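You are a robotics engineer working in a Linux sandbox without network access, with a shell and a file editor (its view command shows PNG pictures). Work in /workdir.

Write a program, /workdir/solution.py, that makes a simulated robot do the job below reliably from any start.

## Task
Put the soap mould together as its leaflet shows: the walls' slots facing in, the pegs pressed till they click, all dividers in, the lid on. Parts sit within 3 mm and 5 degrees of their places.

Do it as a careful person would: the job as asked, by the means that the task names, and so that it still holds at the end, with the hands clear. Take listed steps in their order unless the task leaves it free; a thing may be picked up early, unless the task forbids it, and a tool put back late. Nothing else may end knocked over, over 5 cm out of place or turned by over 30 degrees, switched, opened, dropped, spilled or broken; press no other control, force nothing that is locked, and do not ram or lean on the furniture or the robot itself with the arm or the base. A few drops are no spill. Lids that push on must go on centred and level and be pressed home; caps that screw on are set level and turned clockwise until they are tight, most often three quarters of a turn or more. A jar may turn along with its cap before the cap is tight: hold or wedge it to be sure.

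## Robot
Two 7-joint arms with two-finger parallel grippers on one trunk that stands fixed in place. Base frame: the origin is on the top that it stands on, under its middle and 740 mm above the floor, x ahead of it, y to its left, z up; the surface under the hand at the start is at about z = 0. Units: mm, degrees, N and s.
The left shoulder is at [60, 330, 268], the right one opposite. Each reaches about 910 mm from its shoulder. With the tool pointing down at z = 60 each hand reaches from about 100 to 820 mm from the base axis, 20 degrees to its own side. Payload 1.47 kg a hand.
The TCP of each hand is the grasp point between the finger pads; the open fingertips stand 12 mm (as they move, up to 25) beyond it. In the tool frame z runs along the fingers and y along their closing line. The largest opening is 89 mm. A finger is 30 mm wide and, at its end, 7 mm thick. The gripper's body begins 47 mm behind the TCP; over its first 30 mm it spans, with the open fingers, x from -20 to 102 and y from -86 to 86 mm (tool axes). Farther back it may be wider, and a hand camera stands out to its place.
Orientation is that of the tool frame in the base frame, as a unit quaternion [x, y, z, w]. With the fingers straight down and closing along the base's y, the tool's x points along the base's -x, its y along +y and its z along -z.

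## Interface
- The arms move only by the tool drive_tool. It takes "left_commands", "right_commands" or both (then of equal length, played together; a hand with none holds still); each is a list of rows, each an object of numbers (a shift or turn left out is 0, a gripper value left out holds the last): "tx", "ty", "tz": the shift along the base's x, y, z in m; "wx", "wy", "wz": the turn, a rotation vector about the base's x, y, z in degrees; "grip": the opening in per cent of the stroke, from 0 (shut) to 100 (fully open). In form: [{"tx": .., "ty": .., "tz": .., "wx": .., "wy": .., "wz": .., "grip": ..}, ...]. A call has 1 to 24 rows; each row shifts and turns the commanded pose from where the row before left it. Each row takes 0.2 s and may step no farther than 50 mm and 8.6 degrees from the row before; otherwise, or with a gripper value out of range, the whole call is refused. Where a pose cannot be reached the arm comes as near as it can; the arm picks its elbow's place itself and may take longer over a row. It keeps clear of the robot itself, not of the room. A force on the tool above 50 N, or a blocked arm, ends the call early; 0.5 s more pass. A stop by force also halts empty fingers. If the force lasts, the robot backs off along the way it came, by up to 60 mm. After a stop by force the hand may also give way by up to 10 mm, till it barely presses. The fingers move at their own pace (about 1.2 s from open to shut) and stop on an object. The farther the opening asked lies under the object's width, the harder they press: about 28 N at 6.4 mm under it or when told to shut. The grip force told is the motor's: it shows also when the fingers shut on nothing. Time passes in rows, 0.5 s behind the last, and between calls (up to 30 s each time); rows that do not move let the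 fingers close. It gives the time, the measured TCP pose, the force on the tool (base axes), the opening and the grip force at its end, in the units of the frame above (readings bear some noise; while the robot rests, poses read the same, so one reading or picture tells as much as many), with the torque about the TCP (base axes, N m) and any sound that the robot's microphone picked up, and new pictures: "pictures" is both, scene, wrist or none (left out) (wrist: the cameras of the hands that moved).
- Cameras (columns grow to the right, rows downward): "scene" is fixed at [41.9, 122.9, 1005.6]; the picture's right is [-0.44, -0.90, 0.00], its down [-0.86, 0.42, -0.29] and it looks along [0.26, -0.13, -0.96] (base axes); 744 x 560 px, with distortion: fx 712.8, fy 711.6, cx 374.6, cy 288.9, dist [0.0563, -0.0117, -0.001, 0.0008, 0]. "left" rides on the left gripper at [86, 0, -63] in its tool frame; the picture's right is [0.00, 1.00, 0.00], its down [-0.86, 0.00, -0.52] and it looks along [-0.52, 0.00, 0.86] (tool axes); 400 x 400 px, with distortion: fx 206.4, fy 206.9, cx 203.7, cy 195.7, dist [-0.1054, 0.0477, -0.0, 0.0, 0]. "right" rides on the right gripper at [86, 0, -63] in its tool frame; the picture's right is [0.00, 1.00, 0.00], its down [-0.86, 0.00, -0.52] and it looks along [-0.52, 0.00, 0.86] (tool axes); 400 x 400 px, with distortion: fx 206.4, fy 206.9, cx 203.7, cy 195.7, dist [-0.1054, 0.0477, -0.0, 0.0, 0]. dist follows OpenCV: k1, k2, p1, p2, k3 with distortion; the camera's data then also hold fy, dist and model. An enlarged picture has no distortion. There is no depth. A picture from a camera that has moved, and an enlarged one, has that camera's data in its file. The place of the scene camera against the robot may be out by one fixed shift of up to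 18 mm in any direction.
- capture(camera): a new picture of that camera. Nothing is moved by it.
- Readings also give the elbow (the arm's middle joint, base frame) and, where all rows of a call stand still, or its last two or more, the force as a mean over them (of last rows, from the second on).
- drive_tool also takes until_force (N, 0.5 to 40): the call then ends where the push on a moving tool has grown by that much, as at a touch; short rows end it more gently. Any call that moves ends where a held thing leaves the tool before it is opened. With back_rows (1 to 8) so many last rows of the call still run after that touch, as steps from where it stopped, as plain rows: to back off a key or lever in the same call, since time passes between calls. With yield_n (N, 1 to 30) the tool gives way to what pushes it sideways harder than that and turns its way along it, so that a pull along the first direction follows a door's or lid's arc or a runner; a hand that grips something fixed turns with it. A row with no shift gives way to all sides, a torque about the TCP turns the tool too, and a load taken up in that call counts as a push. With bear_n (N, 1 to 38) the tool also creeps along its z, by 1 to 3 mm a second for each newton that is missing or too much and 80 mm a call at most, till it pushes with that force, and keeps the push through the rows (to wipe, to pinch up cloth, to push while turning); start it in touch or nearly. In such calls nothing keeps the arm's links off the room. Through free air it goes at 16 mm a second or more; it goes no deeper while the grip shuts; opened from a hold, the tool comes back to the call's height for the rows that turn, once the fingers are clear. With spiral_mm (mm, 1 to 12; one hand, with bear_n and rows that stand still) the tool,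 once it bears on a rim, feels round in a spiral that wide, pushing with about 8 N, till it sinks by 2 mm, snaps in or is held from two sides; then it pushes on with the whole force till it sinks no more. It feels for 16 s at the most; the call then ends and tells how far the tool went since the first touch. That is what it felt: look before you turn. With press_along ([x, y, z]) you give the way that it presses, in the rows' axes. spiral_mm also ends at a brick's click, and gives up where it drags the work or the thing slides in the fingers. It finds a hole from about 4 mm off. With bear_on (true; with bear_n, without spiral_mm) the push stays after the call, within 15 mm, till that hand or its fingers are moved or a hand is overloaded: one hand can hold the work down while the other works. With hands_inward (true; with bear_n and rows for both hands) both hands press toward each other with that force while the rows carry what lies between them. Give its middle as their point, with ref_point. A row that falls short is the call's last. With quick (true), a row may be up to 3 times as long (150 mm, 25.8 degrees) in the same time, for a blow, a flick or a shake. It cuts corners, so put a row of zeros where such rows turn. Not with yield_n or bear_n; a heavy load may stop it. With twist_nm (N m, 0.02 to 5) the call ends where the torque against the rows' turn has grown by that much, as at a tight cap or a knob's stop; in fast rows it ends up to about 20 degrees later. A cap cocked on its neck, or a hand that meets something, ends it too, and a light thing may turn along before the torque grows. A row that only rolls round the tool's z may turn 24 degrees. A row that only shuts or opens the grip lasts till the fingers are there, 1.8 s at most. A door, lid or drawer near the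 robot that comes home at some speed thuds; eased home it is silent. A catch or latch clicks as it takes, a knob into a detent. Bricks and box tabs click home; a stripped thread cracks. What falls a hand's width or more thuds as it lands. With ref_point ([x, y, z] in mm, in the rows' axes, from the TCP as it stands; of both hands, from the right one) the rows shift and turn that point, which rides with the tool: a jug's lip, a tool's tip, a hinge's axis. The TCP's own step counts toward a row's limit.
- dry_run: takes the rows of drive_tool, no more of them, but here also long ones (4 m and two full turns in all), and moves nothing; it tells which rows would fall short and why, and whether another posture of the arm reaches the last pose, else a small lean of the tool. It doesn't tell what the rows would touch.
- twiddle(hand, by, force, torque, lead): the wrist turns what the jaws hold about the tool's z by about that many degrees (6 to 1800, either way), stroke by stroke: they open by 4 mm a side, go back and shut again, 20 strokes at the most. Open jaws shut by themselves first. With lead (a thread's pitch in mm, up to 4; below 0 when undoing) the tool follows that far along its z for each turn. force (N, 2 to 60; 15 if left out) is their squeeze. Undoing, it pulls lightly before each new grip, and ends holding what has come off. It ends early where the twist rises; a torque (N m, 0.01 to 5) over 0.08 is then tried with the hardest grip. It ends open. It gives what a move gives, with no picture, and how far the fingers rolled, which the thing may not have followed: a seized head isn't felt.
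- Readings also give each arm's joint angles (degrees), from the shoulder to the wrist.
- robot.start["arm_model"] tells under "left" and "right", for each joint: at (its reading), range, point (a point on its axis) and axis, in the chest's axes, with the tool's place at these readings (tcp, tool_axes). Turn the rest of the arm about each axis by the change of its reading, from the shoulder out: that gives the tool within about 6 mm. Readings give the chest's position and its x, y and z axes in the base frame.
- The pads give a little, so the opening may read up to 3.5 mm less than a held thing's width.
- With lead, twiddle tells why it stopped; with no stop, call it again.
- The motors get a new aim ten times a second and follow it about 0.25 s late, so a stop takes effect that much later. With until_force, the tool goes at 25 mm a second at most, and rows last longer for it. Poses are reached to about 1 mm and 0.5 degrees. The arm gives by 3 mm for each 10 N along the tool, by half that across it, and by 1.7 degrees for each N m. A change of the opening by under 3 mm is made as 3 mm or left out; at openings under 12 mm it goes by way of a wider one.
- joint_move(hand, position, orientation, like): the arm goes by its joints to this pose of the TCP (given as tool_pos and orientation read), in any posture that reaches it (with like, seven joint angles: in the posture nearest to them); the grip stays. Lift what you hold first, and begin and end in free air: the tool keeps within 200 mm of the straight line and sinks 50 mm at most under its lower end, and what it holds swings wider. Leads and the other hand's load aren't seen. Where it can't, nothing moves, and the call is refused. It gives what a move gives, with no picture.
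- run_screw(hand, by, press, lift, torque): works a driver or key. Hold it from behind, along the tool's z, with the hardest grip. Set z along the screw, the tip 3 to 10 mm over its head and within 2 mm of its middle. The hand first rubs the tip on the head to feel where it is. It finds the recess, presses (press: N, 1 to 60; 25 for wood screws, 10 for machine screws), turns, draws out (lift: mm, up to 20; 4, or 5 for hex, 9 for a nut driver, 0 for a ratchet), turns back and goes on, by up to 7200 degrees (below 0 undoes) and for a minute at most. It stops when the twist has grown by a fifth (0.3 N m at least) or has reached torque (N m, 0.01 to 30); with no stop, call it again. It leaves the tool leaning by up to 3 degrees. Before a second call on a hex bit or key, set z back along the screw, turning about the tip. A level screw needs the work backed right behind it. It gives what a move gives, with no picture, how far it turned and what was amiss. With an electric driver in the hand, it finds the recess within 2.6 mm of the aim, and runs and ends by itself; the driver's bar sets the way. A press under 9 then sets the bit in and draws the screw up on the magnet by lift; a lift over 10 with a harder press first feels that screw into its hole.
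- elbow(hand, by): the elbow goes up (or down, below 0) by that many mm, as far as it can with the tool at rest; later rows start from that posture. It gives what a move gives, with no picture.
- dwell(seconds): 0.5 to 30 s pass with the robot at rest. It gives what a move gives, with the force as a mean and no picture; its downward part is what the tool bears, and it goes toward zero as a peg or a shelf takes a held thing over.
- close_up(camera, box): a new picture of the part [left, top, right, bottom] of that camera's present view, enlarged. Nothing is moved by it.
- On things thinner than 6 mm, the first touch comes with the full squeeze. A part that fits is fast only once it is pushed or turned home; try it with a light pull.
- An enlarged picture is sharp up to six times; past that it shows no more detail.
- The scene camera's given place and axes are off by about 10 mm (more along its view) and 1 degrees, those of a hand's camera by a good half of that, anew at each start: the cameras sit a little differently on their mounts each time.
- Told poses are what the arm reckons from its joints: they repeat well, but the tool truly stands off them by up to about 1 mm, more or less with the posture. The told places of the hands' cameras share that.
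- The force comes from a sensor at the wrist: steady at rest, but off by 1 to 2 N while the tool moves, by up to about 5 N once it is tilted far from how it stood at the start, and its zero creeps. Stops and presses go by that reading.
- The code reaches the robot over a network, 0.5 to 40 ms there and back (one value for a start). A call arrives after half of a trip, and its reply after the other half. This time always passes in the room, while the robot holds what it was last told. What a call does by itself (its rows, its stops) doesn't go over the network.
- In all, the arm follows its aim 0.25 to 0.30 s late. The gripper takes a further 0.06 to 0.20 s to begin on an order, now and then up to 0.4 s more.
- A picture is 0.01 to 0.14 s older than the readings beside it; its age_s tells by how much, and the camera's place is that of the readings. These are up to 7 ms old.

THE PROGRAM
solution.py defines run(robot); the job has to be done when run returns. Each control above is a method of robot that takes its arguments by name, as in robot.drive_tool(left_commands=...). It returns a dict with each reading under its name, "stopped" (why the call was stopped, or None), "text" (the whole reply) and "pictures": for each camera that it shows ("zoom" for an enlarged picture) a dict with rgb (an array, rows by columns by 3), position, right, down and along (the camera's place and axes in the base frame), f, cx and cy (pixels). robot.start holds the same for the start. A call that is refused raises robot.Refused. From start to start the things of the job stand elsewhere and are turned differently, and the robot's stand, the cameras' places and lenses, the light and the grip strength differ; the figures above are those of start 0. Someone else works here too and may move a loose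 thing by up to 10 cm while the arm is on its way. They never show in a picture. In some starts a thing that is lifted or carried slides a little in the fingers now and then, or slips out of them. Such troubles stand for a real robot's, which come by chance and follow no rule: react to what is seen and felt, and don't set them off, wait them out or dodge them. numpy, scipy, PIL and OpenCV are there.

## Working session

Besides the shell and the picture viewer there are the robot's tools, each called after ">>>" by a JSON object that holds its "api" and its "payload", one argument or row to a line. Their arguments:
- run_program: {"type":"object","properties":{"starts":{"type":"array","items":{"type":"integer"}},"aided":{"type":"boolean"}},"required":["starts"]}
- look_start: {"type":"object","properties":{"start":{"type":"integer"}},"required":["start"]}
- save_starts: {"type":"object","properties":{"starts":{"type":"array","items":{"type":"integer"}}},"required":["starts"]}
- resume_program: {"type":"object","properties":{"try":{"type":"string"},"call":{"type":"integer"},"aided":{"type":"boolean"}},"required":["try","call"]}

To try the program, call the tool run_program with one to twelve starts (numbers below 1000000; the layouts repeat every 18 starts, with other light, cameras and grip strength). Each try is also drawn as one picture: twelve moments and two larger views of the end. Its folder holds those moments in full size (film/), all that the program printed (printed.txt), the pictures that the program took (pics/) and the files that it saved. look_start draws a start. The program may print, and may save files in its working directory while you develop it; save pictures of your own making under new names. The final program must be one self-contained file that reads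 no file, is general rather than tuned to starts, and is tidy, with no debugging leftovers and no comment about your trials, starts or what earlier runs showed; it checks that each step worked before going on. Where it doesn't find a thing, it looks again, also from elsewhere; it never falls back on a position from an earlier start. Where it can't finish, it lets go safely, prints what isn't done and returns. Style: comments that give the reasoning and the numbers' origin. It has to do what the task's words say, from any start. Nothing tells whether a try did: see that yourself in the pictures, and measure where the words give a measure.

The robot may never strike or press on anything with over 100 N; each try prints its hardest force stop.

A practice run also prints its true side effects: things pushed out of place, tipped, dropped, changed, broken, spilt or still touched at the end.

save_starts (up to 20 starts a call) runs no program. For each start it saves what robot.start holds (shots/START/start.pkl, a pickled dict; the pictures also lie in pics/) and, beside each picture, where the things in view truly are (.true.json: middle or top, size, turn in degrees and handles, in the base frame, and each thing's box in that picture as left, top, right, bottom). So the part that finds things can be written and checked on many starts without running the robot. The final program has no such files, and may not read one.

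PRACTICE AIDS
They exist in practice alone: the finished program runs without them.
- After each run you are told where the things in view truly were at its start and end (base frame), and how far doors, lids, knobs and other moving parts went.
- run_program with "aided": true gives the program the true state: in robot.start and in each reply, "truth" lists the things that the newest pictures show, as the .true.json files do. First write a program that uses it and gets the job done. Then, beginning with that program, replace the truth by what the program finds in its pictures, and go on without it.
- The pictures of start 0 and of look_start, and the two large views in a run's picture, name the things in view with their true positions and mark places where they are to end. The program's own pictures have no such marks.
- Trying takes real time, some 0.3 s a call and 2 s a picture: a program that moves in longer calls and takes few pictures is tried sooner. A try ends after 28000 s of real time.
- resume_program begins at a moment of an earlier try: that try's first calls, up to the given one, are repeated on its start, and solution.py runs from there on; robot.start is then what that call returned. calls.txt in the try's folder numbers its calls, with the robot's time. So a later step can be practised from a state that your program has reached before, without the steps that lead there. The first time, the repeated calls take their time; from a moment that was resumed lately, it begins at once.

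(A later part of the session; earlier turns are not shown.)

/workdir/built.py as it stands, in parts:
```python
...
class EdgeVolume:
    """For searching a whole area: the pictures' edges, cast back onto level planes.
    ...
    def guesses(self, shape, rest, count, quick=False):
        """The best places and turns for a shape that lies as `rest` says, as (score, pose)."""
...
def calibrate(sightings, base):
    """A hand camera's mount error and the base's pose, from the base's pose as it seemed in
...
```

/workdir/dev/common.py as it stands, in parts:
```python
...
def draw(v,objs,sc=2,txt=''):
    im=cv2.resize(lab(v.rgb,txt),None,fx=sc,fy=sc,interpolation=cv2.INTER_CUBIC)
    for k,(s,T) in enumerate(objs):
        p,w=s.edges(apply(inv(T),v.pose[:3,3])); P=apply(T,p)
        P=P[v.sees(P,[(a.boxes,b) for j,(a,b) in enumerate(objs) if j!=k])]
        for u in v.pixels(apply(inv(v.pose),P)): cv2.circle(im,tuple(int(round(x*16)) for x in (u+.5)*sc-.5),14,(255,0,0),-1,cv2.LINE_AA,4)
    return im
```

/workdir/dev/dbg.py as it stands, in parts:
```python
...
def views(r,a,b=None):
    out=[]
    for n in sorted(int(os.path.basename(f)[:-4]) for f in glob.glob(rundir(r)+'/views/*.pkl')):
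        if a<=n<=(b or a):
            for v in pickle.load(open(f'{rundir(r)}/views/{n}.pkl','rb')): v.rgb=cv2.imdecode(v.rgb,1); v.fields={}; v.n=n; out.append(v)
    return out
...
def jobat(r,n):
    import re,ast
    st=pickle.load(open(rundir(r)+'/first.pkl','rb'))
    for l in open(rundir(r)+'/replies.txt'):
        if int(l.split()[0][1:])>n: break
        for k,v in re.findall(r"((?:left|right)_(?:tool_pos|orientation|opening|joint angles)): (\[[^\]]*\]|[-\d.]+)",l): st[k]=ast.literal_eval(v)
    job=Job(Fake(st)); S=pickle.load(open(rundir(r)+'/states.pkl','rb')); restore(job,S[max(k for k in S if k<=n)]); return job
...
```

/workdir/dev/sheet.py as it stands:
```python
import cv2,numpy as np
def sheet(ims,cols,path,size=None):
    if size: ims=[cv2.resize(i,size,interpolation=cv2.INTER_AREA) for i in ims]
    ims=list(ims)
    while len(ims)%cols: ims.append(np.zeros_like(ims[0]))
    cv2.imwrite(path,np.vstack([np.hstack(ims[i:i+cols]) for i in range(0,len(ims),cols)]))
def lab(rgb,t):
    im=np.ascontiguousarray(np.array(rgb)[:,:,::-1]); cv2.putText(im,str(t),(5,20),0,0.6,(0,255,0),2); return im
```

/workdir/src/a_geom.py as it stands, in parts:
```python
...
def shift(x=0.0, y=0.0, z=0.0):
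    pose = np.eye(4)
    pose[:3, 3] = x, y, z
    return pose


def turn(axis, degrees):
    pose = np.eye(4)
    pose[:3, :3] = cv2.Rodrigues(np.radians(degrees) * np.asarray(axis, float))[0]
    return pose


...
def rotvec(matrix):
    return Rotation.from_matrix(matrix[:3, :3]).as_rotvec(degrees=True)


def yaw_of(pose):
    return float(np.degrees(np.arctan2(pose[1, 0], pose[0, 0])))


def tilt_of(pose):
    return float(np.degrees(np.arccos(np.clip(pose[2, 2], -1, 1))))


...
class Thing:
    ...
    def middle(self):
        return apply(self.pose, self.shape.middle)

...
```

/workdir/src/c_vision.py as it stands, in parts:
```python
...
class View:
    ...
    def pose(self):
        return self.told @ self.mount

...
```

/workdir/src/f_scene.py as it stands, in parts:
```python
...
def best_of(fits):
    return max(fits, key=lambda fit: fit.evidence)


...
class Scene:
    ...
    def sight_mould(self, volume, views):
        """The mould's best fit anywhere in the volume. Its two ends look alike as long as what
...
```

```bash
cd /workdir && cat src/h_job.py
```

```text
from g_plan import *
# ---------------------------------------------------------------------------
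# The job.
# ---------------------------------------------------------------------------

# Camera places for looking over the left half of the table, as (eye, target, the way the camera
# stands out); the right half mirrors them. A second survey uses the second pair, and so on.
STATIONS = ((((480, 500, 440), (380, 330, 0), 50), ((230, 170, 440), (350, 260, 0), 180)),
            (((250, 560, 440), (350, 380, 0), 130), ((430, 110, 440), (390, 250, 0), -110)))
# Slack of a part between the fingers (tool axes): it can only slide and turn on the pads.
SNUG, SLID = (1.5, 0.6, 1.0, 0.3, 1.0, 0.3), (6, 0.6, 5, 0.3, 6, 0.3)
TOLERANCE = 3.0  # how far any end of a part may seem off its seat, as the task says
PATIENCE = 24  # steps spent on one part before the job is given up; two or three are usual


def grid(xs, ys, z=20):
    return np.array([(x, y, z) for x in np.linspace(*xs, 13) for y in np.linspace(*ys, 13)])


def firmness(fit):
    """A held part's support, with a say for the few edges that would show that it has slid."""
    return 0.7 * fit.support + 0.3 * fit.cross_support


class Job:
    def __init__(self, robot):
        readings = dict(robot.start)
        self.arms = [Arm(robot, side, readings) for side in ("left", "right")]
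        self.scene = Scene()
        self.planner = Planner(self.scene, self.arms)
        self.uncalibrated = list(self.arms)
        self.surveys = 0
        self.surveyed = False   # whether all has gone as expected since the last survey
        self.last_place = None  # where the part being worked on was last known to be
        self.tries = 0          # how often the part in hand has been tried as it is held
        self.setbacks = (Trouble, robot.Refused)

    # --- moving about ---

    def go(self, arm, goal):
        try:
            start, way = self.planner.route(arm, goal)
            if start[2, 3] > arm.aim[2, 3] + 1:
                arm.move(start)
            for pose, joints in way:
                arm.jump(pose, joints)
            if arm.aim[2, 3] > goal[2, 3] + 0.1:
                arm.move(goal)
        except OutOfReach:
            arm.refused.append(goal)
            raise

    def park(self, arm):
        if apart(arm.aim, arm.parking)[0] > 5:
            self.go(arm, arm.parking)

    def travel(self, arm, goal):
        self.park(self.planner.other(arm))
        self.go(arm, goal)

    def lift(self, arm):
        """Draw the held part straight up, slowly while it may still rub on its neighbours."""
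        for height, stride in ((35, 8.0), (CARRY, 20.0)):
            rise = height - arm.held.points[:, 2].min()
            if rise > 3:
                arm.move(moved(arm.aim, rise * EZ), stride)

    # --- looking ---

    def look_from(self, arm, eyes, points, grain):
        for _ in range(3):
            pose = self.planner.lookout(arm, eyes, points.mean(0))
            if pose is None:
                break
            with contextlib.suppress(OutOfReach):
                self.travel(arm, pose)
                return arm.cover(points, grain)
        return []

    def look_with_either(self, eyes, points, grain):
        """The arm that is near and has a comfortable reach goes first."""
        target = points.mean(0)
        arm = min(self.arms, key=lambda arm: abs(length(target - arm.model.shoulder) - 480)
                  + length(target - arm.pose[:3, 3]) / 4)
        return (self.look_from(arm, eyes, points, grain)
                or self.look_from(self.planner.other(arm), eyes, points, grain))

    def find_mould(self):
        """Search with a free hand around where it was, or at first in the middle of the table."""
        mould, arms = self.scene.mould, [arm for arm in self.arms if not arm.load]
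        middle = np.array([*(mould.middle[:2] if mould else (330, 50)), 0])
        for arm, (x, y) in itertools.product(arms, ((-30, 10), (50, -130), (50, 130))):
            arm.grip(STROKE)
            views = self.look_from(arm, [middle + (x, y, 480)], middle + grid((-230, 230), (-270, 270)), 0.9)
            fit = self.scene.sight_mould(EdgeVolume(views, AREA), views)
            note("find mould", round(fit.support, 2), fit.middle, yaw_of(fit.pose))
            if fit.support > 0.6:
                self.scene.mould = Thing(fit.shape, levelled(fit.pose))
                return
        raise Trouble("the mould is not to be seen")

    def calibrate_camera(self, arm):
        """Look at the base from both sides, and with the wrist turned both ways."""
        mould, sightings = self.scene.mould, []
        above = shift(*mould.middle[:2], 250) @ turn(EZ, arm.outward(mould.middle))
        for aside, yaw in ((130, 0), (-20, 120), (20, -120), (-130, 0)):
            poses = (above @ shift(-back, aside) @ turn(EZ, yaw) @ DOWN for back in (40, 90, 0, 140))
            self.travel(arm, min(poses, key=lambda pose: max(self.planner.strain(arm, pose), 2)))
            views = arm.cover(mould.points, 1.0)
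            around = mould.middle[:2] + [[-40], [40]]
            fit = self.scene.sight_mould(EdgeVolume(views, around), views)
            sightings += [(view, fit.pose) for view in views]
        mount, pose, misfit = calibrate(sightings, mould.pose)
        note("calib", arm.side, mount[:3, 3], rotvec(mount), pose[:2, 3], yaw_of(pose), misfit)
        if misfit > 1.0:
            self.scene.mould = None
            raise Trouble("the pictures of the base do not agree")
        arm.mount[:], mould.pose = mount, pose

    def survey(self):
        """Look over the whole table and find everything on it."""
        views, overviews = [], []
        for arm in self.arms:
            arm.grip(STROKE)
            mirror = np.array([1, arm.sign, 1])
            for eye, target, yaw in STATIONS[self.surveys % len(STATIONS)]:
                self.travel(arm, viewpoint(eye * mirror, target * mirror, yaw * arm.sign))
                views += arm.cover(grid((100, 660), (20, 620)) * mirror, 0.8)
                overviews.append(arm.picture([0, 0, *arm.lens.size]))
        self.surveys, self.surveyed = self.surveys + 1, True
        self.scene.recognise(views, overviews)

    def hunt(self, kind):
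        """After a mishap, look closer where it happened, unless all of this kind show clearly."""
        clear = [fit for fit in self.scene.parts(kind) if fit.support > 0.72]
        if self.last_place is None or len(clear) == len(self.scene.free_seats(kind)):
            return
        place, views = self.last_place * (1, 1, 0), []
        for angle in range(0, 360, 120):
            eyes = [place + turn(EZ, angle + 50 * self.surveys)[:3, :3] @ (out, 0, 340) for out in (150, 80)]
            views += self.look_with_either(eyes, place + grid((-190, 190), (-190, 190)), 0.6)
        self.scene.hunt(kind, place, views)
        note("hunt", [(round(t.support, 2), t.middle, round(tilt_of(t.pose))) for t in self.scene.parts(kind)])

    def look_around(self, thing):
        """Close pictures of a thing from both of its sides, from where most of it shows."""
        axes, views = level_axes(thing.shape, thing.pose), []
        points, solids = thing.points[::5], self.scene.solids(thing)

        def hidden(eye):
            hits = [ray_hits(apply(inv(pose), points), apply(inv(pose), eye), boxes, -1.0)
                    for boxes, pose in solids]
            return round(3 * np.any(hits, axis=0).mean())

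        for side in BOTH:
            eyes = [apply(axes @ turn(EZ, side * angle), (out, 0, 230))
                    for out in (110, 50) for angle in (90, 55, 125, 15, 165)]
            views += self.look_with_either(sorted(eyes, key=hidden), thing.points, 0.35)
        return views

    def inspect(self, thing):
        views, solids = self.look_around(thing), self.scene.solids(thing)
        fit = fit_part(thing.shape, thing.pose, views, solids)
        fit = best_of([fit, fit_part(thing.shape, fit.pose, views, solids)])
        note("  inspect", round(fit.support, 2), fit.middle, fit.middle - thing.middle, round(tilt_of(fit.pose), 1))
        if fit.support < 0.5:
            raise Trouble("it is not where it was")
        thing.pose, self.last_place = fit.pose, fit.middle

    def see_part(self, arm, thing):
        """Measure a part from the hand that is about to take it. One camera place tells little
        about heights, so these stay as they are."""
        fit = Fit(thing.shape, thing.pose, arm.cover(thing.points, 0.3), self.scene.solids(thing),
                  (3, 3, 0.4, 0.3, 0.3, 2))
        note("  hover", round(fit.support, 2), *between(thing.pose, fit.pose))
        if fit.support < 0.45:
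            raise Trouble("it is not where it was")
        thing.pose = fit.pose

    def see_load(self, arm, views, side_views=()):
        """Measure how the part sits between the fingers: as it did, sunk by its weight, or slid and
        turned. Of a divider seen edge-on, as by its own hand, only the first two can be told."""
        held, pads, views = arm.held, arm.pose @ shift(z=15), [*views, *side_views]
        down = unit(pads[2, 1] * pads[:3, 1] - EZ)
        fit, *others = (Fit(held.shape, moved(held.pose, sag * down), views, [], SNUG, pads)
                        for sag in (0, 2.5, 5, 7.5, 10))
        snug = fit  # dev
        if side_views or arm.width > 5:
            slides = (itertools.product(range(-36, 37, 12), (-20, -10, 0, 10), range(-24, 25, 12))
                      if max(map(firmness, [fit, *others])) < 0.55 else [(0, 0, 0)])
            others += [Fit(held.shape, pads @ shift(x, 0, z) @ turn(EY, angle) @ inv(pads) @ held.pose,
                           views, [], SLID, pads) for x, z, angle in slides]
        other = max((other for other in others if other.amount >= fit.amount / 2), key=firmness, default=fit)
        if firmness(other) > firmness(fit) + 0.03:
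            fit = other
        note("  load", *np.round([snug.support, snug.cross_support, fit.support, fit.cross_support], 2), round(fit.amount), *between(arm.load.pose, inv(arm.pose) @ fit.pose))
        if firmness(fit) < 0.45 or not arm.grips(arm.width):
            raise Trouble("it does not sit in the fingers as it should")
        arm.load.pose = inv(arm.pose) @ fit.pose

    def show_load(self, arm):
        """Hold the part out with its face toward the other hand's camera, and measure it."""
        watcher, views = self.planner.other(arm), []
        poses = (shift(300, 140 * arm.sign, 200) @ turn(EZ, yaw) @ DOWN for yaw in (0, 180))
        self.travel(arm, min(poses, key=lambda pose: self.planner.strain(arm, pose)))
        held = arm.held
        eyes = [held.middle + (x, 240 * watcher.sign, 170) for x in (0, 90, -60)]
        if (pose := self.planner.lookout(watcher, eyes, held.middle)) is not None:
            watcher.grip(STROKE)
            self.go(watcher, pose)
            views = watcher.cover(held.points, 0.35, arm)
        self.see_load(arm, arm.cover(held.points, 0.3), views)

    def see_mould(self, views, part, slack):
        """The mould's pose as these pictures show it. It is not levelled: the camera's own small
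        errors then cancel against those of a part in the same pictures."""
        mould = self.scene.mould
        fit = Fit(mould.shape, mould.pose, views, self.scene.solids(mould, part) + [part.solid],
                  (slack, slack, 0.7, 0.2, 0.2, slack / 2))
        note("  mould", round(fit.support, 2), round(fit.amount), *between(mould.pose, fit.pose))
        # The lid hides all but the side walls' ends, which hardly show against the table.
        if fit.support < (0.3 if part.shape is LID else 0.5):
            raise Trouble("the mould is not where it was")
        mould.pose = levelled(fit.pose)
        return fit.pose

    # --- taking hold ---

    def fetch(self, kind):
        """Take up the handiest part of this kind, unless it turns out to be in its seat already."""
        self.planner.sequel.cache_clear()
        things = self.scene.parts(kind)
        if not things:
            raise Trouble("it is not to be seen")
        # A part that has come to lie on the mould is in the way of the others.
        things = [thing for thing in things if self.scene.mould.distance([thing.middle * (1, 1, 0)]) <= 0] or things
        first = len(things) > 1 and self.planner.pick(kind, things)
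        thing = first.thing if first else things[self.surveys % len(things)]
        self.inspect(thing)
        beside, above, number = self.scene.nearest_seat(kind, thing.pose)
        if kind.shape is PEG and beside < 6 and above < 18:
            self.check_seat(self.press_peg(kind.seats[number]), kind, thing, number)
        elif max(beside, above) < TOLERANCE:
            self.scene.build(kind, number, thing)
        elif pick := self.planner.pick(kind, [thing]):
            self.take(pick)
        else:
            self.slide(thing, *self.planner.sliding(kind, thing))

    def slide(self, thing, arm, tool, by):
        """Draw a part along under shut fingertips. 1.5 mm past the touch they bear with 7 N or so."""
        note("  slide", arm.side, tool[:3, 3], tool[:3, 2], by)
        arm.grip(0)
        self.travel(arm, moved(tool, HOVER * EZ))
        self.see_part(arm, thing)
        arm.move(moved(tool, 20 * EZ))
        arm.feel(moved(tool, -8 * EZ))
        arm.drive(moved(arm.aim, -1.5 * EZ))
        note("  bear", arm.pose[:3, 3], arm.read("ft_force"))
        arm.drive(moved(arm.aim, by), stride=6.0, until_force=15.0)
        note("  slid", arm.pose[:3, 3], arm.read("ft_force"), extra(arm))
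        arm.move(moved(arm.aim, HOVER * EZ))
        thing.pose = moved(thing.pose, by)

    def close_on(self, arm, shape, grip, planned):
        """Shut the fingers on a part that was to be taken with the tool at `planned`."""
        arm.grip(max(grip.width - 10, 0))
        note("  grip", arm.opening, grip.width, arm.read("ft_force"), arm.read("gripper_force"))
        if not arm.grips(grip.width):
            raise Trouble("the fingers did not close on it")
        x, _, z = apply(inv(arm.pose), planned[:3, 3])
        arm.load, arm.width = Thing(shape, shift(x, 0, z) @ inv(grip.pose)), grip.width
        self.tries = 0

    def take(self, pick):
        note("  pick", pick.arm.side, "lean", round(lean_of(pick.tool)), pick.opening, pick.grip.pose[:3, 3])
        arm, thing = pick.arm, pick.thing
        self.planner.failed.append((arm, pick.tool))
        arm.grip(pick.opening)
        self.travel(arm, pick.tool @ shift(z=-HOVER))
        self.see_part(arm, thing)
        if not arm.can_drive(pick.tool, moved(pick.tool, CARRY * EZ)):
            raise Trouble("the arm cannot reach it that way")
        arm.move(pick.tool @ shift(z=-40))
        if not arm.feel(pick.tool @ shift(z=-6), stride=5.0):
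            arm.feel(pick.tool)
        note("  down", *between(pick.tool, arm.pose), bool(arm.reply["stopped"]))
        if apart(arm.pose, pick.tool)[0] > 3.5:
            raise Trouble("the fingers met something on their way")
        self.see_part(arm, thing)
        self.close_on(arm, thing.shape, pick.grip, pick.tool)
        self.scene.loose.remove(thing)
        self.lift(arm)
        self.see_load(arm, arm.cover(arm.held.points, 0.3))
        self.planner.failed.pop()

    def pass_over(self, giver, kind, pose, twin, grip):
        """Hand the part to the other hand, which takes it from its top."""
        taker = self.planner.other(giver)
        taker.grip(grip.width + 14)
        self.travel(giver, pose @ inv(giver.load.pose))
        self.go(taker, pose @ twin @ grip.pose @ shift(z=-100))
        taker.move(pose @ twin @ grip.pose @ shift(z=-45))
        views = taker.cover(giver.held.points, 0.25, giver)
        self.see_load(giver, giver.cover(giver.held.points, 0.25), views)
        # The two arms disagree by a millimetre or two, so the taker's own picture decides.
        fit = Fit(kind.shape, giver.held.pose, views, [], (1.5, 1.5, 1.5, 0.3, 0.3, 0.3))
        note("  pass", round(fit.support, 2), *between(giver.held.pose, fit.pose))
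        tool = fit.pose @ twin @ grip.pose
        taker.move(tool @ shift(z=-35))
        taker.feel(tool, stride=4.0)
        note("  in", *between(tool, taker.pose), taker.reply["stopped"])
        if apart(taker.pose, tool)[0] > 3.5:
            raise Trouble("the other hand did not get to it")
        self.close_on(taker, kind.shape, grip, tool)
        giver.let_go(giver.width + 14)
        giver.move(giver.aim @ shift(z=-80), stride=15.0)

    def release(self, arm, opening):
        thing = arm.held
        self.scene.loose.append(thing)
        self.last_place = thing.middle
        arm.let_go(opening)
        return thing

    def lay_down(self, arm):
        tool = self.planner.laying_down(arm)
        self.travel(arm, moved(tool, 25 * EZ))
        arm.feel(moved(tool, -1.5 * EZ))
        note("  laid", arm.held.middle, *between(tool, arm.pose))
        self.release(arm, arm.width + 14)
        arm.move(arm.aim @ shift(z=-HOVER))

    # --- building ---

    def line_up(self, arm, seat, height, slack):
        """Bring the held part this high over its seat, by pictures that show both. Returns the
        tool's height with the part home."""
        views = arm.cover(np.vstack([self.scene.mould.points, arm.held.points]), 0.3)
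        self.see_load(arm, views)
        goal = self.see_mould(views, arm.held, slack) @ seat @ inv(arm.load.pose)
        arm.move(moved(goal, height * EZ), stride=8.0)
        return goal[2, 3]

    def lower(self, arm, low_enough):
        """Lower the held part till the tool is at this height. Where it rubs on its guides, a
        light push helps it on; where it stands on a rim, it doesn't."""
        while arm.grips(arm.width):
            arm.feel(at_height(arm.aim, low_enough - 4))
            height = arm.pose[2, 3]
            note("  lower", height - low_enough, arm.read("ft_force"), extra(arm))
            if height < low_enough:
                return True
            arm.press(height - 2.5, 8.0)
            if arm.pose[2, 3] > height - 1.5:
                return False
        raise Trouble("it has slipped out of the fingers")

    def seat(self, arm, kind, number, seat):
        goal = self.scene.mould.pose @ seat @ inv(arm.load.pose)
        self.travel(arm, moved(goal, (CARRY - seat[2, 3]) * EZ))
        self.line_up(arm, seat, kind.entry + 12, 5.0)
        home = self.line_up(arm, seat, kind.entry + 4, 1.5)
        # This far short of home, a part is well past any rim that it could stand on. A peg runs
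        # freely through the wall's foot and is tight for its last 12 to 15 mm.
        short = 16.0 if kind.shape is PEG else min(kind.entry / 2.5, 5.0)
        radii = [0, 1.5, 2.5, 4.0]
        while arm.pose[2, 3] > home + short and not self.lower(arm, home + short):
            if not radii:
                raise Trouble("it does not go in")
            radius = radii.pop(0)
            if radius:
                arm.search(radius)
                note("  search", arm.pose[2, 3] - home, arm.read("ft_force"), extra(arm))
            else:
                arm.move(moved(arm.aim, 5 * EZ))
                home = self.line_up(arm, seat, arm.pose[2, 3] - home - 2, 1.5)
        clicked = arm.press(home - 3, 10.0)
        note("  home", arm.pose[2, 3] - home, clicked)
        if arm.pose[2, 3] < home - 3 and not clicked:
            raise Trouble("there was no seat under it")
        thing = self.release(arm, finger_room(arm.pose, arm.width, self.scene.things())[1])
        if kind.shape is PEG and not clicked:
            arm.move(arm.aim @ shift(z=-38))
            arm = self.press_peg(seat, arm)
        else:
            arm.move(arm.aim @ shift(z=-HOVER), stride=15.0)
        self.check_seat(arm, kind, thing, number)

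    def press_peg(self, seat, near=None):
        """A peg slides in the grip from about 17 N on, so shut fingertips press it home, with up
        to 43 N (the robot stops at 50). Returns the arm that did it."""
        arm, home = self.planner.pressing(seat, near)
        arm.grip(0)
        above = moved(home, 22 * EZ)
        if max(apart(arm.aim, above)) > 40:
            self.travel(arm, moved(home, HOVER * EZ))
        arm.move(above)
        arm.feel(home, stride=3.0)
        clicked = arm.press(home[2, 3] - 4, 43.0)
        note("  press", clicked, *between(home, arm.pose))
        arm.move(moved(arm.aim, 50 * EZ))
        return arm

    def check_seat(self, arm, kind, thing, number):
        """See that the part is in its place; in doubt, look from both sides."""
        for look in (lambda: arm.cover(self.scene.mould.points, 0.4), lambda: self.look_around(thing)):
            views = look()
            mould = self.see_mould(views, thing, 3.0)
            fit = Fit(kind.shape, mould @ kind.seats[number], views, self.scene.solids(thing),
                      (1, 1, 3, 2, 2, 1))
            thing.pose = self.scene.mould.pose @ inv(mould) @ fit.pose
            beside, above, _ = self.scene.nearest_seat(kind, thing.pose)
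            note("  check", round(fit.support, 2), round(fit.amount), beside, above)
            if fit.support > 0.5 and max(beside, above) < TOLERANCE:
                self.scene.build(kind, number, thing)
                return
        raise Trouble("it does not sit in its place")

    def advance(self, kind):
        """Take the next step with a part of this kind, as things now stand."""
        if not self.scene.mould:
            self.find_mould()
        while self.uncalibrated:
            self.calibrate_camera(self.uncalibrated[0])
            self.uncalibrated.pop(0)
        arm = next((arm for arm in self.arms if arm.load), None)
        if not arm:
            if not self.surveyed:
                self.survey()
                self.hunt(kind)
            note(kind.name)
            return self.fetch(kind)
        self.tries += 1
        if self.tries > 3:
            return self.lay_down(arm)
        if self.tries > 1:
            self.show_load(arm)
            self.find_mould()
        self.planner.sequel.cache_clear()
        for plan, act in ((self.planner.seating, self.seat), (self.planner.passing, self.pass_over)):
            cost, *way = plan(arm, kind, arm.load.pose, arm.width)
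            if cost < np.inf:
                return act(arm, kind, *way)
        return self.lay_down(arm)

    def recover(self):
        """After a setback, bring the hands into free air with what they still hold."""
        self.surveyed = False
        for arm in self.arms:
            if arm.load and not arm.grips(arm.width):
                self.last_place, arm.load = arm.held.middle, None
        for arm in sorted(self.arms, key=lambda arm: bool(arm.load)):
            if arm.load:
                self.lift(arm)
            elif self.planner.room(arm, arm.pose, self.planner.obstacles(arm)) < 25:
                if arm.opening > 1.5 and arm.read("gripper_force") > 5:
                    arm.grip(arm.opening + 10)
                arm.move(arm.aim @ shift(z=-HOVER), stride=15.0)

    def attempt(self, what, step, *arguments):
        """Take a step; if it fails, say so and recover. Returns whether it worked."""
        try:
            step(*arguments)
            return True
        except self.setbacks as setback:
            print(f"{what}: {setback}")
            note("TROUBLE", setback)
            with contextlib.suppress(*self.setbacks):
                self.recover()
            return False

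    def add_part(self, kind):
        free = len(self.scene.free_seats(kind))
        for _ in range(PATIENCE):
            self.attempt(kind.name, self.advance, kind)
            if len(self.scene.free_seats(kind)) < free:
                self.last_place = None
                return True
        return False

    def run(self):
        for kind in [kind for kind in KINDS for _ in self.scene.free_seats(kind)]:
            if not self.add_part(kind):
                print("Not done, still to go in:", ", ".join(
                    f"{len(self.scene.free_seats(left))} x {left.name}"
                    for left in KINDS if self.scene.free_seats(left)))
                break
        for arm in self.arms * 3:
            if not arm.load or self.attempt("letting go", self.lay_down, arm):
                self.attempt("clearing the hands", self.park, arm)
        note("DONE", len(self.scene.built))


def run(robot):
    Job(robot).run()
```

```bash
cd /workdir && cat dev/harness.py dev/entry.py dev/build.py dev/dbg.py dev/lg dev/rp.py dev/edit.py dev/t24.py dev/evalfind.py
```

```text
"""Development entry: runs src/h_job with logging of every call and pickles of the recent views."""
import os; os.environ['OPENBLAS_NUM_THREADS']='1'
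import sys,pickle,time,traceback,collections,copy
import builtins
builtins.note=lambda *w:None
builtins.extra=lambda arm:[l for l in arm.reply['text'].split('\n') if not l.startswith(('time','left_','right_','chest','left joints','right joints')) and 'as much as was asked' not in l]
import h_job
from h_job import *
cv2.setNumThreads(1)
np.set_printoptions(precision=2,suppress=True,linewidth=200)
ALL=[BASE,RACK,BOARD,LEAFLET,SIDE,END,PEG,LONG,SHORT,LID]; NAMES='base rack board leaflet side end peg long short lid'.split()
class Rec:
    def __init__(s,r,log): s.r=r; s.Refused=r.Refused; s.start=r.start; s.n=0; s.log=log; s.truth=None; s.t=0
    def __getattr__(s,n):
        def f(**k):
            s.n+=1
            o=getattr(s.r,n)(**k); s.t=o.get('time',s.t)
            if o.get('truth'): s.truth=o['truth']
            if n not in('close_up',): s.log.write(f"#{s.n} {n} {[(a,b) for a,b in k.items() if 'comm' not in a and a not in('like','orientation','position')]} {o['text']!r}\n"); s.log.flush()
            return o
        return f
def state(job):
    sc=job.scene
    return dict(last=job.last_place,mould=sc.mould.pose,built=[(KINDS.index(k),n) for k,n in sc.built],stands=[(ALL.index(t.shape),t.pose) for t in sc.stands],loose=[(ALL.index(t.shape),t.pose) for t in sc.loose],
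        arms=[(a.mount.copy(),a.aim,a.load and (ALL.index(a.load.shape),a.load.pose),a.width) for a in job.arms])
def restore(job,S):
    sc=job.scene; sc.mould=Thing(BASE,S['mould']); sc.built=[]
    for k,n in S['built']: sc.loose=[0]; sc.build(KINDS[k],n,0)
    job.uncalibrated=[]; job.surveyed=True; job.last_place=S.get('last')
    sc.stands=[Thing(ALL[k],p) for k,p in S['stands']]; sc.loose=[Thing(ALL[k],p) for k,p in S['loose']]
    for a,(m,aim,ld,w) in zip(job.arms,S['arms']): a.mount[:]=m; a.aim=aim; a.load=ld and Thing(ALL[ld[0]],ld[1]); a.width=w
def make(robot,resume=None):
    rec=Rec(robot,open('replies.txt','w')); out=open('log.txt','w'); states={}
    if resume:
        first=pickle.load(open(f'/workdir/runs/{resume[0]}/first.pkl','rb')); rec.start={**first,**{k:v for k,v in robot.dwell(seconds=0.5).items() if k!='pictures'}}; rec.n=resume[1]+1
    pickle.dump(dict(rec.start),open('first.pkl','wb'))
    job=Job(rec); job.rec=rec
    if resume:
        S=pickle.load(open(f'/workdir/runs/{resume[0]}/states.pkl','rb')); restore(job,S[max(k for k in S if k<=resume[1])])
    def note(*w):
        print(f'#{rec.n} {rec.t:.0f}s',*[round(x,2) if isinstance(x,float) else x for x in w],file=out,flush=True)
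        if job.scene.mould: states[rec.n]=state(job); pickle.dump(states,open('states.pkl','wb'))
    builtins.note=note; job.note=note
    os.makedirs('views',exist_ok=True); cover=Arm.cover
    def cov(arm,p,g,*h):
        vs=cover(arm,p,g,*h); keep=[]
        for v in vs:
            c=copy.copy(v); c.rgb=cv2.imencode('.jpg',v.rgb,[1,95,cv2.IMWRITE_JPEG_SAMPLING_FACTOR,cv2.IMWRITE_JPEG_SAMPLING_FACTOR_444])[1]; keep.append(c)
        pickle.dump(keep,open(f'views/{rec.n}.pkl','wb')); return vs
    Arm.cover=cov
    rc=Scene.recognise
    def recog(sc,v,*a,**k):
        t=time.time(); rc(sc,v,*a,**k); note('survey',len(v),round(time.time()-t),' '.join(f"{NAMES[ALL.index(x.shape)]}{x.support:.2f}({x.middle[0]:.0f},{x.middle[1]:.0f},{x.middle[2]:.0f})" for x in sc.stands+sc.loose))
    Scene.recognise=recog
    return job
def guarded(job,f):
    t=time.time()
    try: f()
    except Exception: job.note(traceback.format_exc()); print(traceback.format_exc()[-500:])
    print('real',round(time.time()-t),'cpu',round(time.process_time()),'MB',__import__('resource').getrusage(0).ru_maxrss//1000)
import sys; sys.path[:0]=['/workdir/dev','/workdir/src']
import harness
def run(robot):
    harness.h_job.PATIENCE=10
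    job=harness.make(robot); harness.guarded(job,job.run)
"""Concatenate src/ into one tidy file: python dev/build.py [out]"""
import re,sys,ast
names='a_geom b_parts c_vision c2_search d_kin e_arm f_scene g_plan h_job'.split()
parts=[open('/workdir/src/_head.txt').read().rstrip('\n')]
for n in names:
    lines=[l for l in open(f'/workdir/src/{n}.py').read().split('\n') if not re.match(r'from \w+ import \*',l) and not re.match(r'\s*note\(',l) and not l.endswith('# dev')]
    parts.append('\n'.join(lines).strip('\n'))
text=parts[0]+'\n\n'+'\n\n\n'.join(parts[1:])+'\n'
ast.parse(text)
assert 'note(' not in text and 'extra(' not in text
out=sys.argv[1] if len(sys.argv)>1 else '/workdir/built.py'
open(out,'w').write(text); print(out,len(text.split('\n')),'lines; longest',max(map(len,text.split('\n'))))
from common import *
import harness; from harness import *
def rundir(r): return sorted(glob.glob(f'/workdir/runs/{r}*'))[0]
def views(r,a,b=None):
    out=[]
    for n in sorted(int(os.path.basename(f)[:-4]) for f in glob.glob(rundir(r)+'/views/*.pkl')):
        if a<=n<=(b or a):
            for v in pickle.load(open(f'{rundir(r)}/views/{n}.pkl','rb')): v.rgb=cv2.imdecode(v.rgb,1); v.fields={}; v.n=n; out.append(v)
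    return out
class Fake:
    Refused=Exception
    def __init__(s,st): s.start=st
def jobat(r,n):
    import re,ast
    st=pickle.load(open(rundir(r)+'/first.pkl','rb'))
    for l in open(rundir(r)+'/replies.txt'):
        if int(l.split()[0][1:])>n: break
        for k,v in re.findall(r"((?:left|right)_(?:tool_pos|orientation|opening|joint angles)): (\[[^\]]*\]|[-\d.]+)",l): st[k]=ast.literal_eval(v)
    job=Job(Fake(st)); S=pickle.load(open(rundir(r)+'/states.pkl','rb')); restore(job,S[max(k for k in S if k<=n)]); return job
def show(vs,things,cols=3,sc=1.5,path='/workdir/dev/a.png'):
    sheet([draw(v,[(t.shape,t.pose) for t in things if t],sc,v.n) for v in vs],cols,path)
#!/bin/bash
# lg RUN [n]: short log
grep -v "plan\|  load\|hover\|  down\|  grip\|  mould\|  pass\| in \[\|step\|lower\|  home" /workdir/runs/$1/log.txt | cut -c1-${3:-150} | tail -n ${2:-40}
import sys,re,glob
r=sorted(glob.glob(f'/workdir/runs/{sys.argv[1]}*'))[0]; side=sys.argv[2]; a,b=int(sys.argv[3]),int(sys.argv[4])
for l in open(r+'/replies.txt'):
    n=int(l.split()[0][1:])
    if a<=n<=b:
        g=lambda k:(re.search(side+'_'+k+r': (\[[^\]]*\]|[-\d.]+)',l) or [0,''])[1]
        ex=[x for x in l.strip()[:-1].split('\\n')[1:] if not x.startswith(('left_','right_','chest','left joints','right joints'))]
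        print(l[:l.index(']')+1].replace('drive_tool','d').replace("('press_along', [0, 0, -1]",''),(re.search(r'time: ([\d.]+)',l) or [0,''])[1],g('tool_pos'),'F',g('ft_force'),'o',g('opening'),g('joint angles') if len(sys.argv)>5 else '',[x[:90] for x in ex])
def sub(path,a,b,n=1):
    path='/workdir/'+path; s=open(path).read(); assert s.count(a)>=1,(path,a); open(path,'w').write(s.replace(a,b) if n==0 else s.replace(a,b,n))
def span(path,a,b,new):
    path='/workdir/'+path; s=open(path).read(); i=s.index(a); j=s.index(b,i+1) if b else len(s); open(path,'w').write(s[:i]+new+s[j:])
from dbg import *
import re,builtins
for d in sorted(glob.glob('/workdir/runs/01[568]_start*'))[int(sys.argv[1])::2]:
    r=os.path.basename(d); L=open(d+'/log.txt').read().split('\n'); load=None
    for i,l in enumerate(L):
        if not l.startswith('#'): continue
        n=int(l.split()[0][1:])
        if '  pick' in l: side=int('right' in l)
        if '  grip' in l:
            load=None
            if l.split()[4]=='4':
                job=jobat(r,n); a=job.arms[side]; t=min(job.scene.loose,key=lambda t:t.distance([a.pose[:3,3]-15*EZ])[0])
                if t.shape not in (LONG,SHORT): continue
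                P=inv(a.pose)@t.pose; P[:3,:3]=np.round(P[:3,:3]); P[1,3]=0; load=Thing(t.shape,P); P0=P.copy(); out=[]
        if '  load' in l and load:
            job=jobat(r,n); a=job.arms[side]; a.load=load; a.width=4; got=[]
            builtins.note=lambda *w:got.append(w)
            try: job.see_load(a,views(r,n))
            except Trouble: out.append('TROUBLE')
            by,sp=between(P0,load.pose); g=got[0]
            out.append(f"{g[3]:.2f}/{g[4]:.2f} x{by[0]:.1f} z{by[2]:.1f} p{sp[1]:.1f}".replace('0.','.')); last=(by,sp,g)
        if ('check' in l or 'TROUBLE' in l or 'laid' in l) and load:
            if out and (abs(last[0][0])>1.0 or abs(last[0][2])>1.8 or abs(last[1][1])>1 or last[2][4]<.55 or 'TROUBLE' in out or r=='018_start1'): print(r,n,NAMES[ALL.index(load.shape)],' | '.join(out))
            load=None
"""python evalfind.py RUN [k]: redo the k-th survey of a run offline"""
from dbg import *
import f_scene
def redo(r,k=0):
    L=[l for l in open(rundir(r)+'/log.txt')]; i=[j for j,l in enumerate(L) if ' survey ' in l][k]
    a,b=(int(L[j].split()[0][1:]) for j in (i-1,i))
    job=jobat(r,a); leaf=jobat(r,b).scene.stands[0]; leaf.support=0; f_scene.find_leaflet=lambda v:leaf
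    vs=views(r,a+1,b); t0=time.time(); job.scene.recognise(vs,[])
    print(r,round(time.time()-t0),len(job.scene.loose),' '.join(f"{NAMES[ALL.index(x.shape)]}{x.support:.2f}({x.middle[0]:.0f},{x.middle[1]:.0f},{x.middle[2]:.0f})" for x in job.scene.loose))
    return job,vs
if __name__=='__main__': redo(sys.argv[1],int(sys.argv[2]) if len(sys.argv)>2 else 0); print(__import__('resource').getrusage(0).ru_maxrss//1000)
```

```bash
cd /workdir && dev/lg 018_start9 60 200; ls runs/018_start9/views | sort -n | head -40; cat dev/common.py
```

```text
#8 7s find mould 0.8 [334.86  19.24  11.04] 161.56
#16 23s calib left [ 1.94 -4.97 -3.28] [-0.22  0.5   0.47] [332.47  11.53] 161.24 0.12
#25 43s calib right [-0.24  9.13  1.07] [ 0.82 -0.85  0.45] [334.79  10.98] 160.35 3.9
#25 43s TROUBLE the pictures of the base do not agree
#33 48s find mould 0.8 [332.    11.47  12.64] 161.26
#42 69s calib right [-0.09  5.99  1.12] [-0.08 -0.32  0.74] [338.33   8.22] 160.09 1.99
#42 69s TROUBLE the pictures of the base do not agree
#50 74s find mould 0.8 [331.81  11.46  12.61] 161.29
#59 94s calib right [0.37 9.13 1.24] [ 0.83 -0.92  0.47] [335.12  10.93] 160.26 3.87
#59 94s TROUBLE the pictures of the base do not agree
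#67 100s find mould 0.8 [332.13  11.61  12.75] 161.25
#76 121s calib right [-0.85 10.43  1.08] [ 1.04 -0.73  0.51] [334.82  10.88] 160.3 3.87
#76 121s TROUBLE the pictures of the base do not agree
#84 127s find mould 0.8 [332.08  11.58  12.6 ] 161.23
#93 149s calib right [0.36 9.43 1.3 ] [ 0.86 -0.94  0.47] [334.88  10.84] 160.3 3.89
#93 149s TROUBLE the pictures of the base do not agree
#101 156s find mould 0.8 [332.19  11.57  12.84] 161.23
#110 177s calib right [-0.26  9.42  0.61] [ 0.81 -0.83  0.48] [334.87  11.  ] 160.36 3.82
#110 177s TROUBLE the pictures of the base do not agree
#118 183s find mould 0.8 [332.22  11.5   12.52] 161.26
#127 204s calib right [-0.11  8.5   0.73] [ 0.7  -0.86  0.44] [334.83  11.03] 160.37 3.98
#127 204s TROUBLE the pictures of the base do not agree
#135 209s find mould 0.8 [332.11  11.57  12.69] 161.23
#144 230s calib right [-0.31  9.53  1.06] [ 0.89 -0.82  0.46] [334.86  10.9 ] 160.28 3.95
#144 230s TROUBLE the pictures of the base do not agree
#152 236s find mould 0.8 [331.99  11.42  12.7 ] 161.26
#161 258s calib right [-1.52  9.52  1.19] [ 0.89 -0.62  0.61] [334.96  10.75] 160.04 3.87
#161 258s TROUBLE the pictures of the base do not agree
#169 263s find mould 0.79 [332.32  11.49  12.61] 161.23
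#178 284s calib right [-0.47 10.28  1.4 ] [ 1.01 -0.78  0.49] [334.82  10.87] 160.26 3.83
#178 284s TROUBLE the pictures of the base do not agree
#179 287s DONE 0
8.pkl
10.pkl
12.pkl
14.pkl
16.pkl
19.pkl
21.pkl
23.pkl
25.pkl
33.pkl
36.pkl
38.pkl
40.pkl
42.pkl
50.pkl
53.pkl
55.pkl
57.pkl
59.pkl
67.pkl
70.pkl
72.pkl
74.pkl
76.pkl
84.pkl
87.pkl
89.pkl
91.pkl
93.pkl
101.pkl
104.pkl
106.pkl
108.pkl
110.pkl
118.pkl
121.pkl
123.pkl
125.pkl
127.pkl
135.pkl
import os; os.environ['OPENBLAS_NUM_THREADS']='1'
import sys,pickle,glob,time; sys.path[:0]=['/workdir/src','/workdir/dev']
from f_scene import *
from sheet import *
np.set_printoptions(precision=2,suppress=True,linewidth=170)
SH={'soap mould base':BASE,'pale side wall':SIDE,'dark end wall':END,'long divider':LONG,'short divider':SHORT,'mould lid':LID,'red locking peg':PEG,'mould parts board':BOARD,'divider rack':RACK}
def tpose(t):
    s=SH[t['name']]; return shift(*t['centre'])@turn(EZ,t['yaw'])@turn(EX,90 if t['tilt']>80 else 0)@shift(*-s.middle)
def draw(v,objs,sc=2,txt=''):
    im=cv2.resize(lab(v.rgb,txt),None,fx=sc,fy=sc,interpolation=cv2.INTER_CUBIC)
    for k,(s,T) in enumerate(objs):
        p,w=s.edges(apply(inv(T),v.pose[:3,3])); P=apply(T,p)
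        P=P[v.sees(P,[(a.boxes,b) for j,(a,b) in enumerate(objs) if j!=k])]
        for u in v.pixels(apply(inv(v.pose),P)): cv2.circle(im,tuple(int(round(x*16)) for x in (u+.5)*sc-.5),14,(255,0,0),-1,cv2.LINE_AA,4)
    return im
```

```bash
cd /workdir/dev && cat > t25.py <<'EOF'
from dbg import *
r='018_start9'
job=jobat(r,16); mould=job.scene.mould; ims=[]
for n in (19,21,23,25):
    vs=views(r,n); around=mould.middle[:2]+[[-40],[40]]
    vol=EdgeVolume(vs,around)
    for sc,p in vol.guesses(BASE,np.eye(4),4):
        f=Fit(BASE,p,vs,[],(4,4,6,1,1,1.5)); print(n,len(vs),round(sc,2),p[:3,3],round(yaw_of(p),1),'->',f.pose[:3,3],round(yaw_of(f.pose),1),round(tilt_of(f.pose),1),round(f.support,2),round(f.amount))
    fit=job.scene.sight_mould(vol,vs); print('  =',fit.pose[:3,3],yaw_of(fit.pose),fit.support)
    ims+=[draw(v,[(BASE,fit.pose)],1.5,n) for v in vs]
sheet(ims,2,'/workdir/dev/a.png')
EOF
python t25.py
```

```text
19 1 0.27 [340.88  17.28   0.  ] -19.4 -> [341.96  16.83  -0.27] -19.0 1.6 0.6 999
19 1 0.24 [336.88   5.28   0.  ] -19.4 -> [338.34   3.87  -6.99] -18.9 1.2 0.41 1039
19 1 0.21 [354.88  11.28   0.  ] 158.3 -> [352.88  12.85  -1.25] 161.0 1.0 0.56 950
19 1 0.21 [324.88  21.28   0.  ] -19.4 -> [325.33  22.46  -0.4 ] -18.9 1.4 0.45 1087
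  = [341.97  16.85  -0.24] 161.0125572327589 0.6023282894380606
21 1 0.27 [316.88  15.28   0.  ] -19.4 -> [316.49  16.19  -1.58] -18.7 2.0 0.53 898
21 1 0.26 [334.88  11.28   0.  ] 163.4 -> [334.33  10.23  -2.2 ] 161.0 1.4 0.59 951
21 1 0.26 [322.88  27.28   0.  ] -18.1 -> [319.55  31.74 -11.1 ] -19.0 0.4 0.47 950
21 1 0.25 [338.88  23.28   0.  ] 162.1 -> [342.18  23.92 -11.23] 160.5 1.8 0.49 954
  = [334.33  10.23  -2.2 ] 161.03503526943967 0.586623303118787
23 1 0.27 [338.88  -0.72   0.  ] 162.1 -> [337.43  -0.2    1.11] 160.8 2.4 0.6 1039
23 1 0.27 [342.88  11.28   0.  ] 160.8 -> [346.09  11.05  -6.05] 161.1 0.8 0.39 1042
23 1 0.26 [322.88   5.28   0.  ] -19.4 -> [324.07   4.6   -0.27] -18.9 1.5 0.59 1040
23 1 0.25 [326.88  17.28   0.  ] -19.4 -> [327.47  16.33  -2.67] -18.8 1.6 0.43 1038
  = [337.43  -0.2    1.11] 160.8069293414099 0.5966508023024235
25 1 0.27 [336.88  15.28   0.  ] 162.1 -> [338.22  13.65  -5.83] 161.0 2.0 0.57 1019
25 1 0.26 [340.88  27.28   0.  ] 160.8 -> [342.53  27.13  -8.23] 161.1 1.3 0.55 927
25 1 0.26 [320.88  19.28   0.  ] -18.1 -> [317.56  20.73  -6.  ] -19.0 1.2 0.55 1004
25 1 0.24 [324.88  31.28   0.  ] -16.8 -> [322.03  34.17  -8.05] -18.8 1.5 0.52 961
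  = [338.22  13.65  -5.83] 161.00654912103678 0.565397521567147
```

View /workdir/dev/a.png

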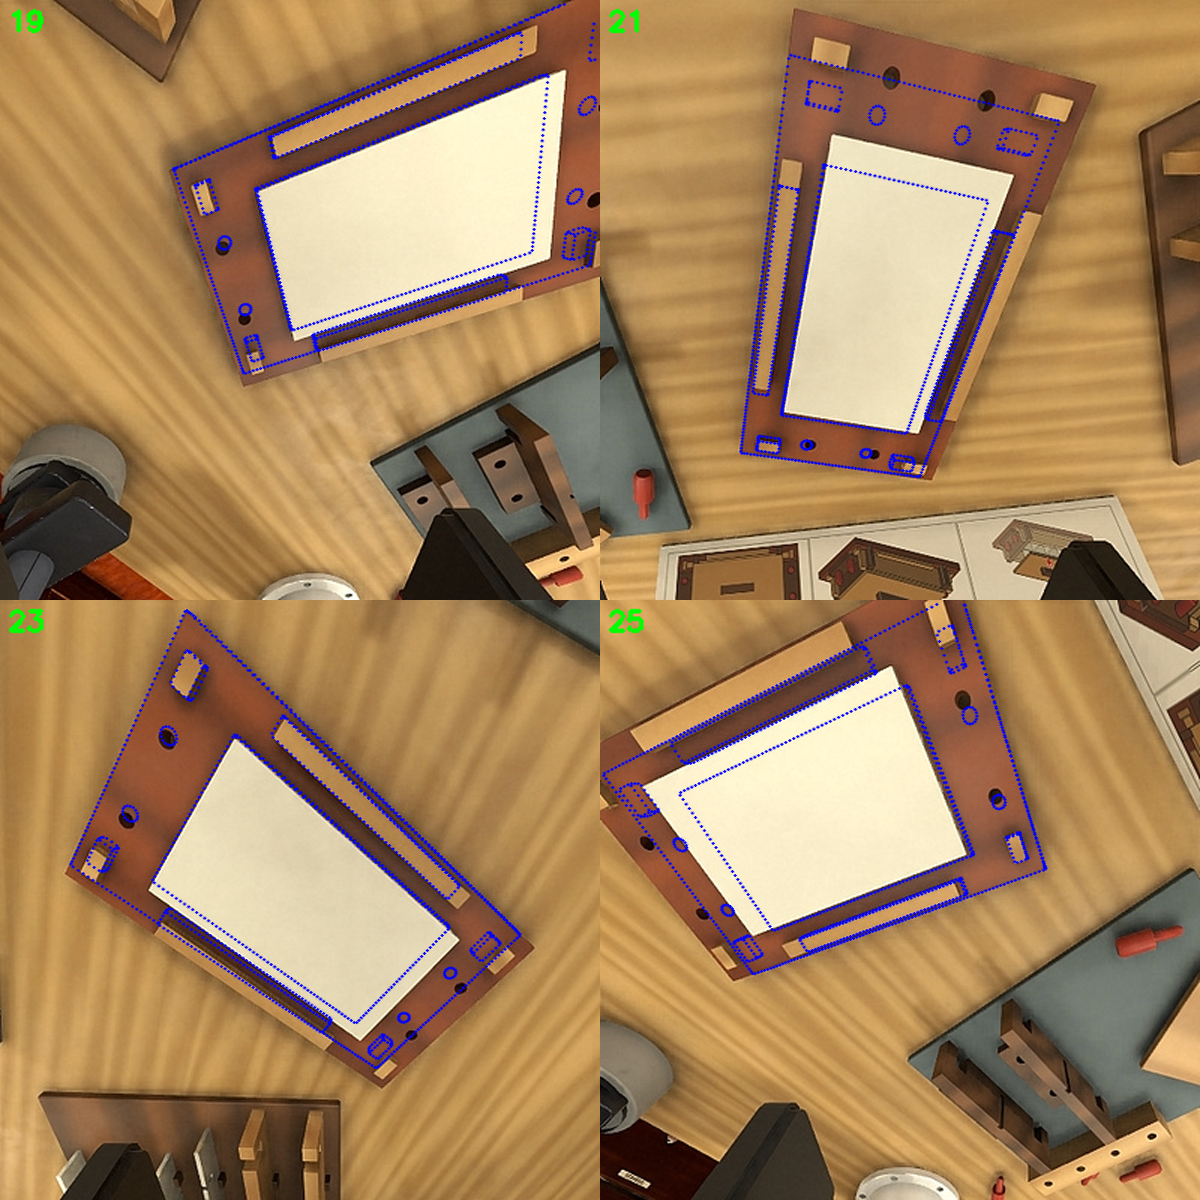

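```bash
cd /workdir && grep -h calib runs/01[2-8]*/log.txt | awk '$NF<1.0' | sed 's/[][]/ /g' | awk '{print $5,$6,$7,$8,$9,$10,$NF}' | python -c "
import sys,numpy as np
a=np.loadtxt(sys.stdin); np.set_printoptions(precision=2,suppress=True); print(len(a),a.std(0),np.abs(a).max(0))"
cd dev && cat > t25.py <<'EOF'
from dbg import *
r='018_start9'
job=jobat(r,16); mould=job.scene.mould; ims=[]; S=[]
for n in (19,21,23,25):
    vs=views(r,n); around=mould.middle[:2]+[[-40],[40]]
    t=time.time(); vol=EdgeVolume(vs,around)
    G=sorted((g for z in range(-32,33,8) for g in vol.guesses(BASE,shift(z=z),2)),key=lambda g:-g[0])[:5]
    fits=[]
    for sc,p in G:
        f=Fit(BASE,p,vs,[],(4,4,6,1,1,1.5)); fits.append(f); print(n,len(vs),round(sc,2),p[:3,3],round(yaw_of(p),1),'->',f.pose[:3,3],round(yaw_of(f.pose),1),round(tilt_of(f.pose),1),round(f.support,2),round(f.amount))
    fit=best_of(fits); P=fit.pose if fit.pose[:3,0]@mould.pose[:3,0]>0 else fit.pose@turn(EZ,180); S+=[(v,P) for v in vs]; print(time.time()-t)
m,p,e=calibrate(S,mould.pose); print(m[:3,3],rotvec(m),p[:2,3],yaw_of(p),e)
EOF
python t25.py
```

```text
46 [3.53 3.03 5.1  0.36 0.49 0.37 0.06] [ 8.92  7.9  13.09  0.77  1.13  0.87  0.43]
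19 1 0.33 [338.88  17.28  16.  ] -19.4 -> [339.79  17.14  17.78] -19.0 0.6 0.87 859
19 1 0.33 [338.88  19.28  24.  ] -19.4 -> [339.77  17.16  17.84] -19.0 0.6 0.87 859
19 1 0.29 [338.88  15.28   8.  ] -19.4 -> [339.8   17.12  17.71] -19.0 0.6 0.87 859
19 1 0.27 [336.88  17.28 -16.  ] -19.4 -> [338.85  17.74  -1.  ] -19.0 1.3 0.58 1022
19 1 0.27 [338.88  17.28 -24.  ] -19.4 -> [338.06  17.95  -8.74] -18.9 1.2 0.51 1055
0.8334283828735352
21 1 0.4 [320.88  15.28  24.  ] -18.1 -> [321.32  15.79  19.1 ] -19.0 0.4 0.84 936
21 1 0.38 [320.88  17.28  16.  ] -19.4 -> [321.32  15.79  19.07] -19.0 0.4 0.84 936
21 1 0.34 [322.88  15.28  32.  ] -18.1 -> [321.32  15.78  19.13] -19.0 0.4 0.84 936
21 1 0.31 [320.88  19.28   8.  ] -19.4 -> [321.32  15.8   19.04] -19.0 0.4 0.84 936
21 1 0.28 [312.88  19.28 -16.  ] -19.4 -> [316.26  16.57  -2.7 ] -18.7 1.5 0.56 947
0.8452556133270264
23 1 0.38 [332.88  -0.72  24.  ] -19.4 -> [332.33   1.2   18.79] -19.0 0.5 0.82 1041
23 1 0.36 [332.88   3.28  16.  ] -19.4 -> [332.34   1.21  18.75] -19.0 0.5 0.82 1041
23 1 0.32 [334.88  -2.72  32.  ] -19.4 -> [332.34   1.19  18.79] -19.0 0.5 0.82 1041
23 1 0.29 [328.88   5.28   8.  ] -19.4 -> [332.33   1.21  18.73] -19.0 0.5 0.82 1041
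23 1 0.27 [350.88  -2.72 -32.  ] 160.8 -> [353.63  -4.   -34.97] 161.0 1.0 0.45 1096
0.8508288860321045
25 1 0.38 [340.88  19.28  24.  ] 160.8 -> [340.42  19.2   18.56] 160.9 0.4 0.84 950
25 1 0.38 [338.88  19.28  16.  ] 160.8 -> [340.4   19.21  18.52] 160.9 0.4 0.84 950
25 1 0.32 [340.88  19.28  32.  ] 160.8 -> [340.42  19.19  18.58] 160.9 0.4 0.84 950
25 1 0.3 [338.88  19.28   8.  ] 160.8 -> [340.4   19.22  18.49] 160.9 0.4 0.84 951
25 1 0.29 [336.88  13.28 -16.  ] 160.8 -> [338.23  13.64  -6.07] 161.0 1.8 0.57 1018
0.8416256904602051
[-3.43  1.57 22.33] [ 0.47  0.25 -0.32] [331.03  11.97] 161.38334281043888 0.22505125091146466
```

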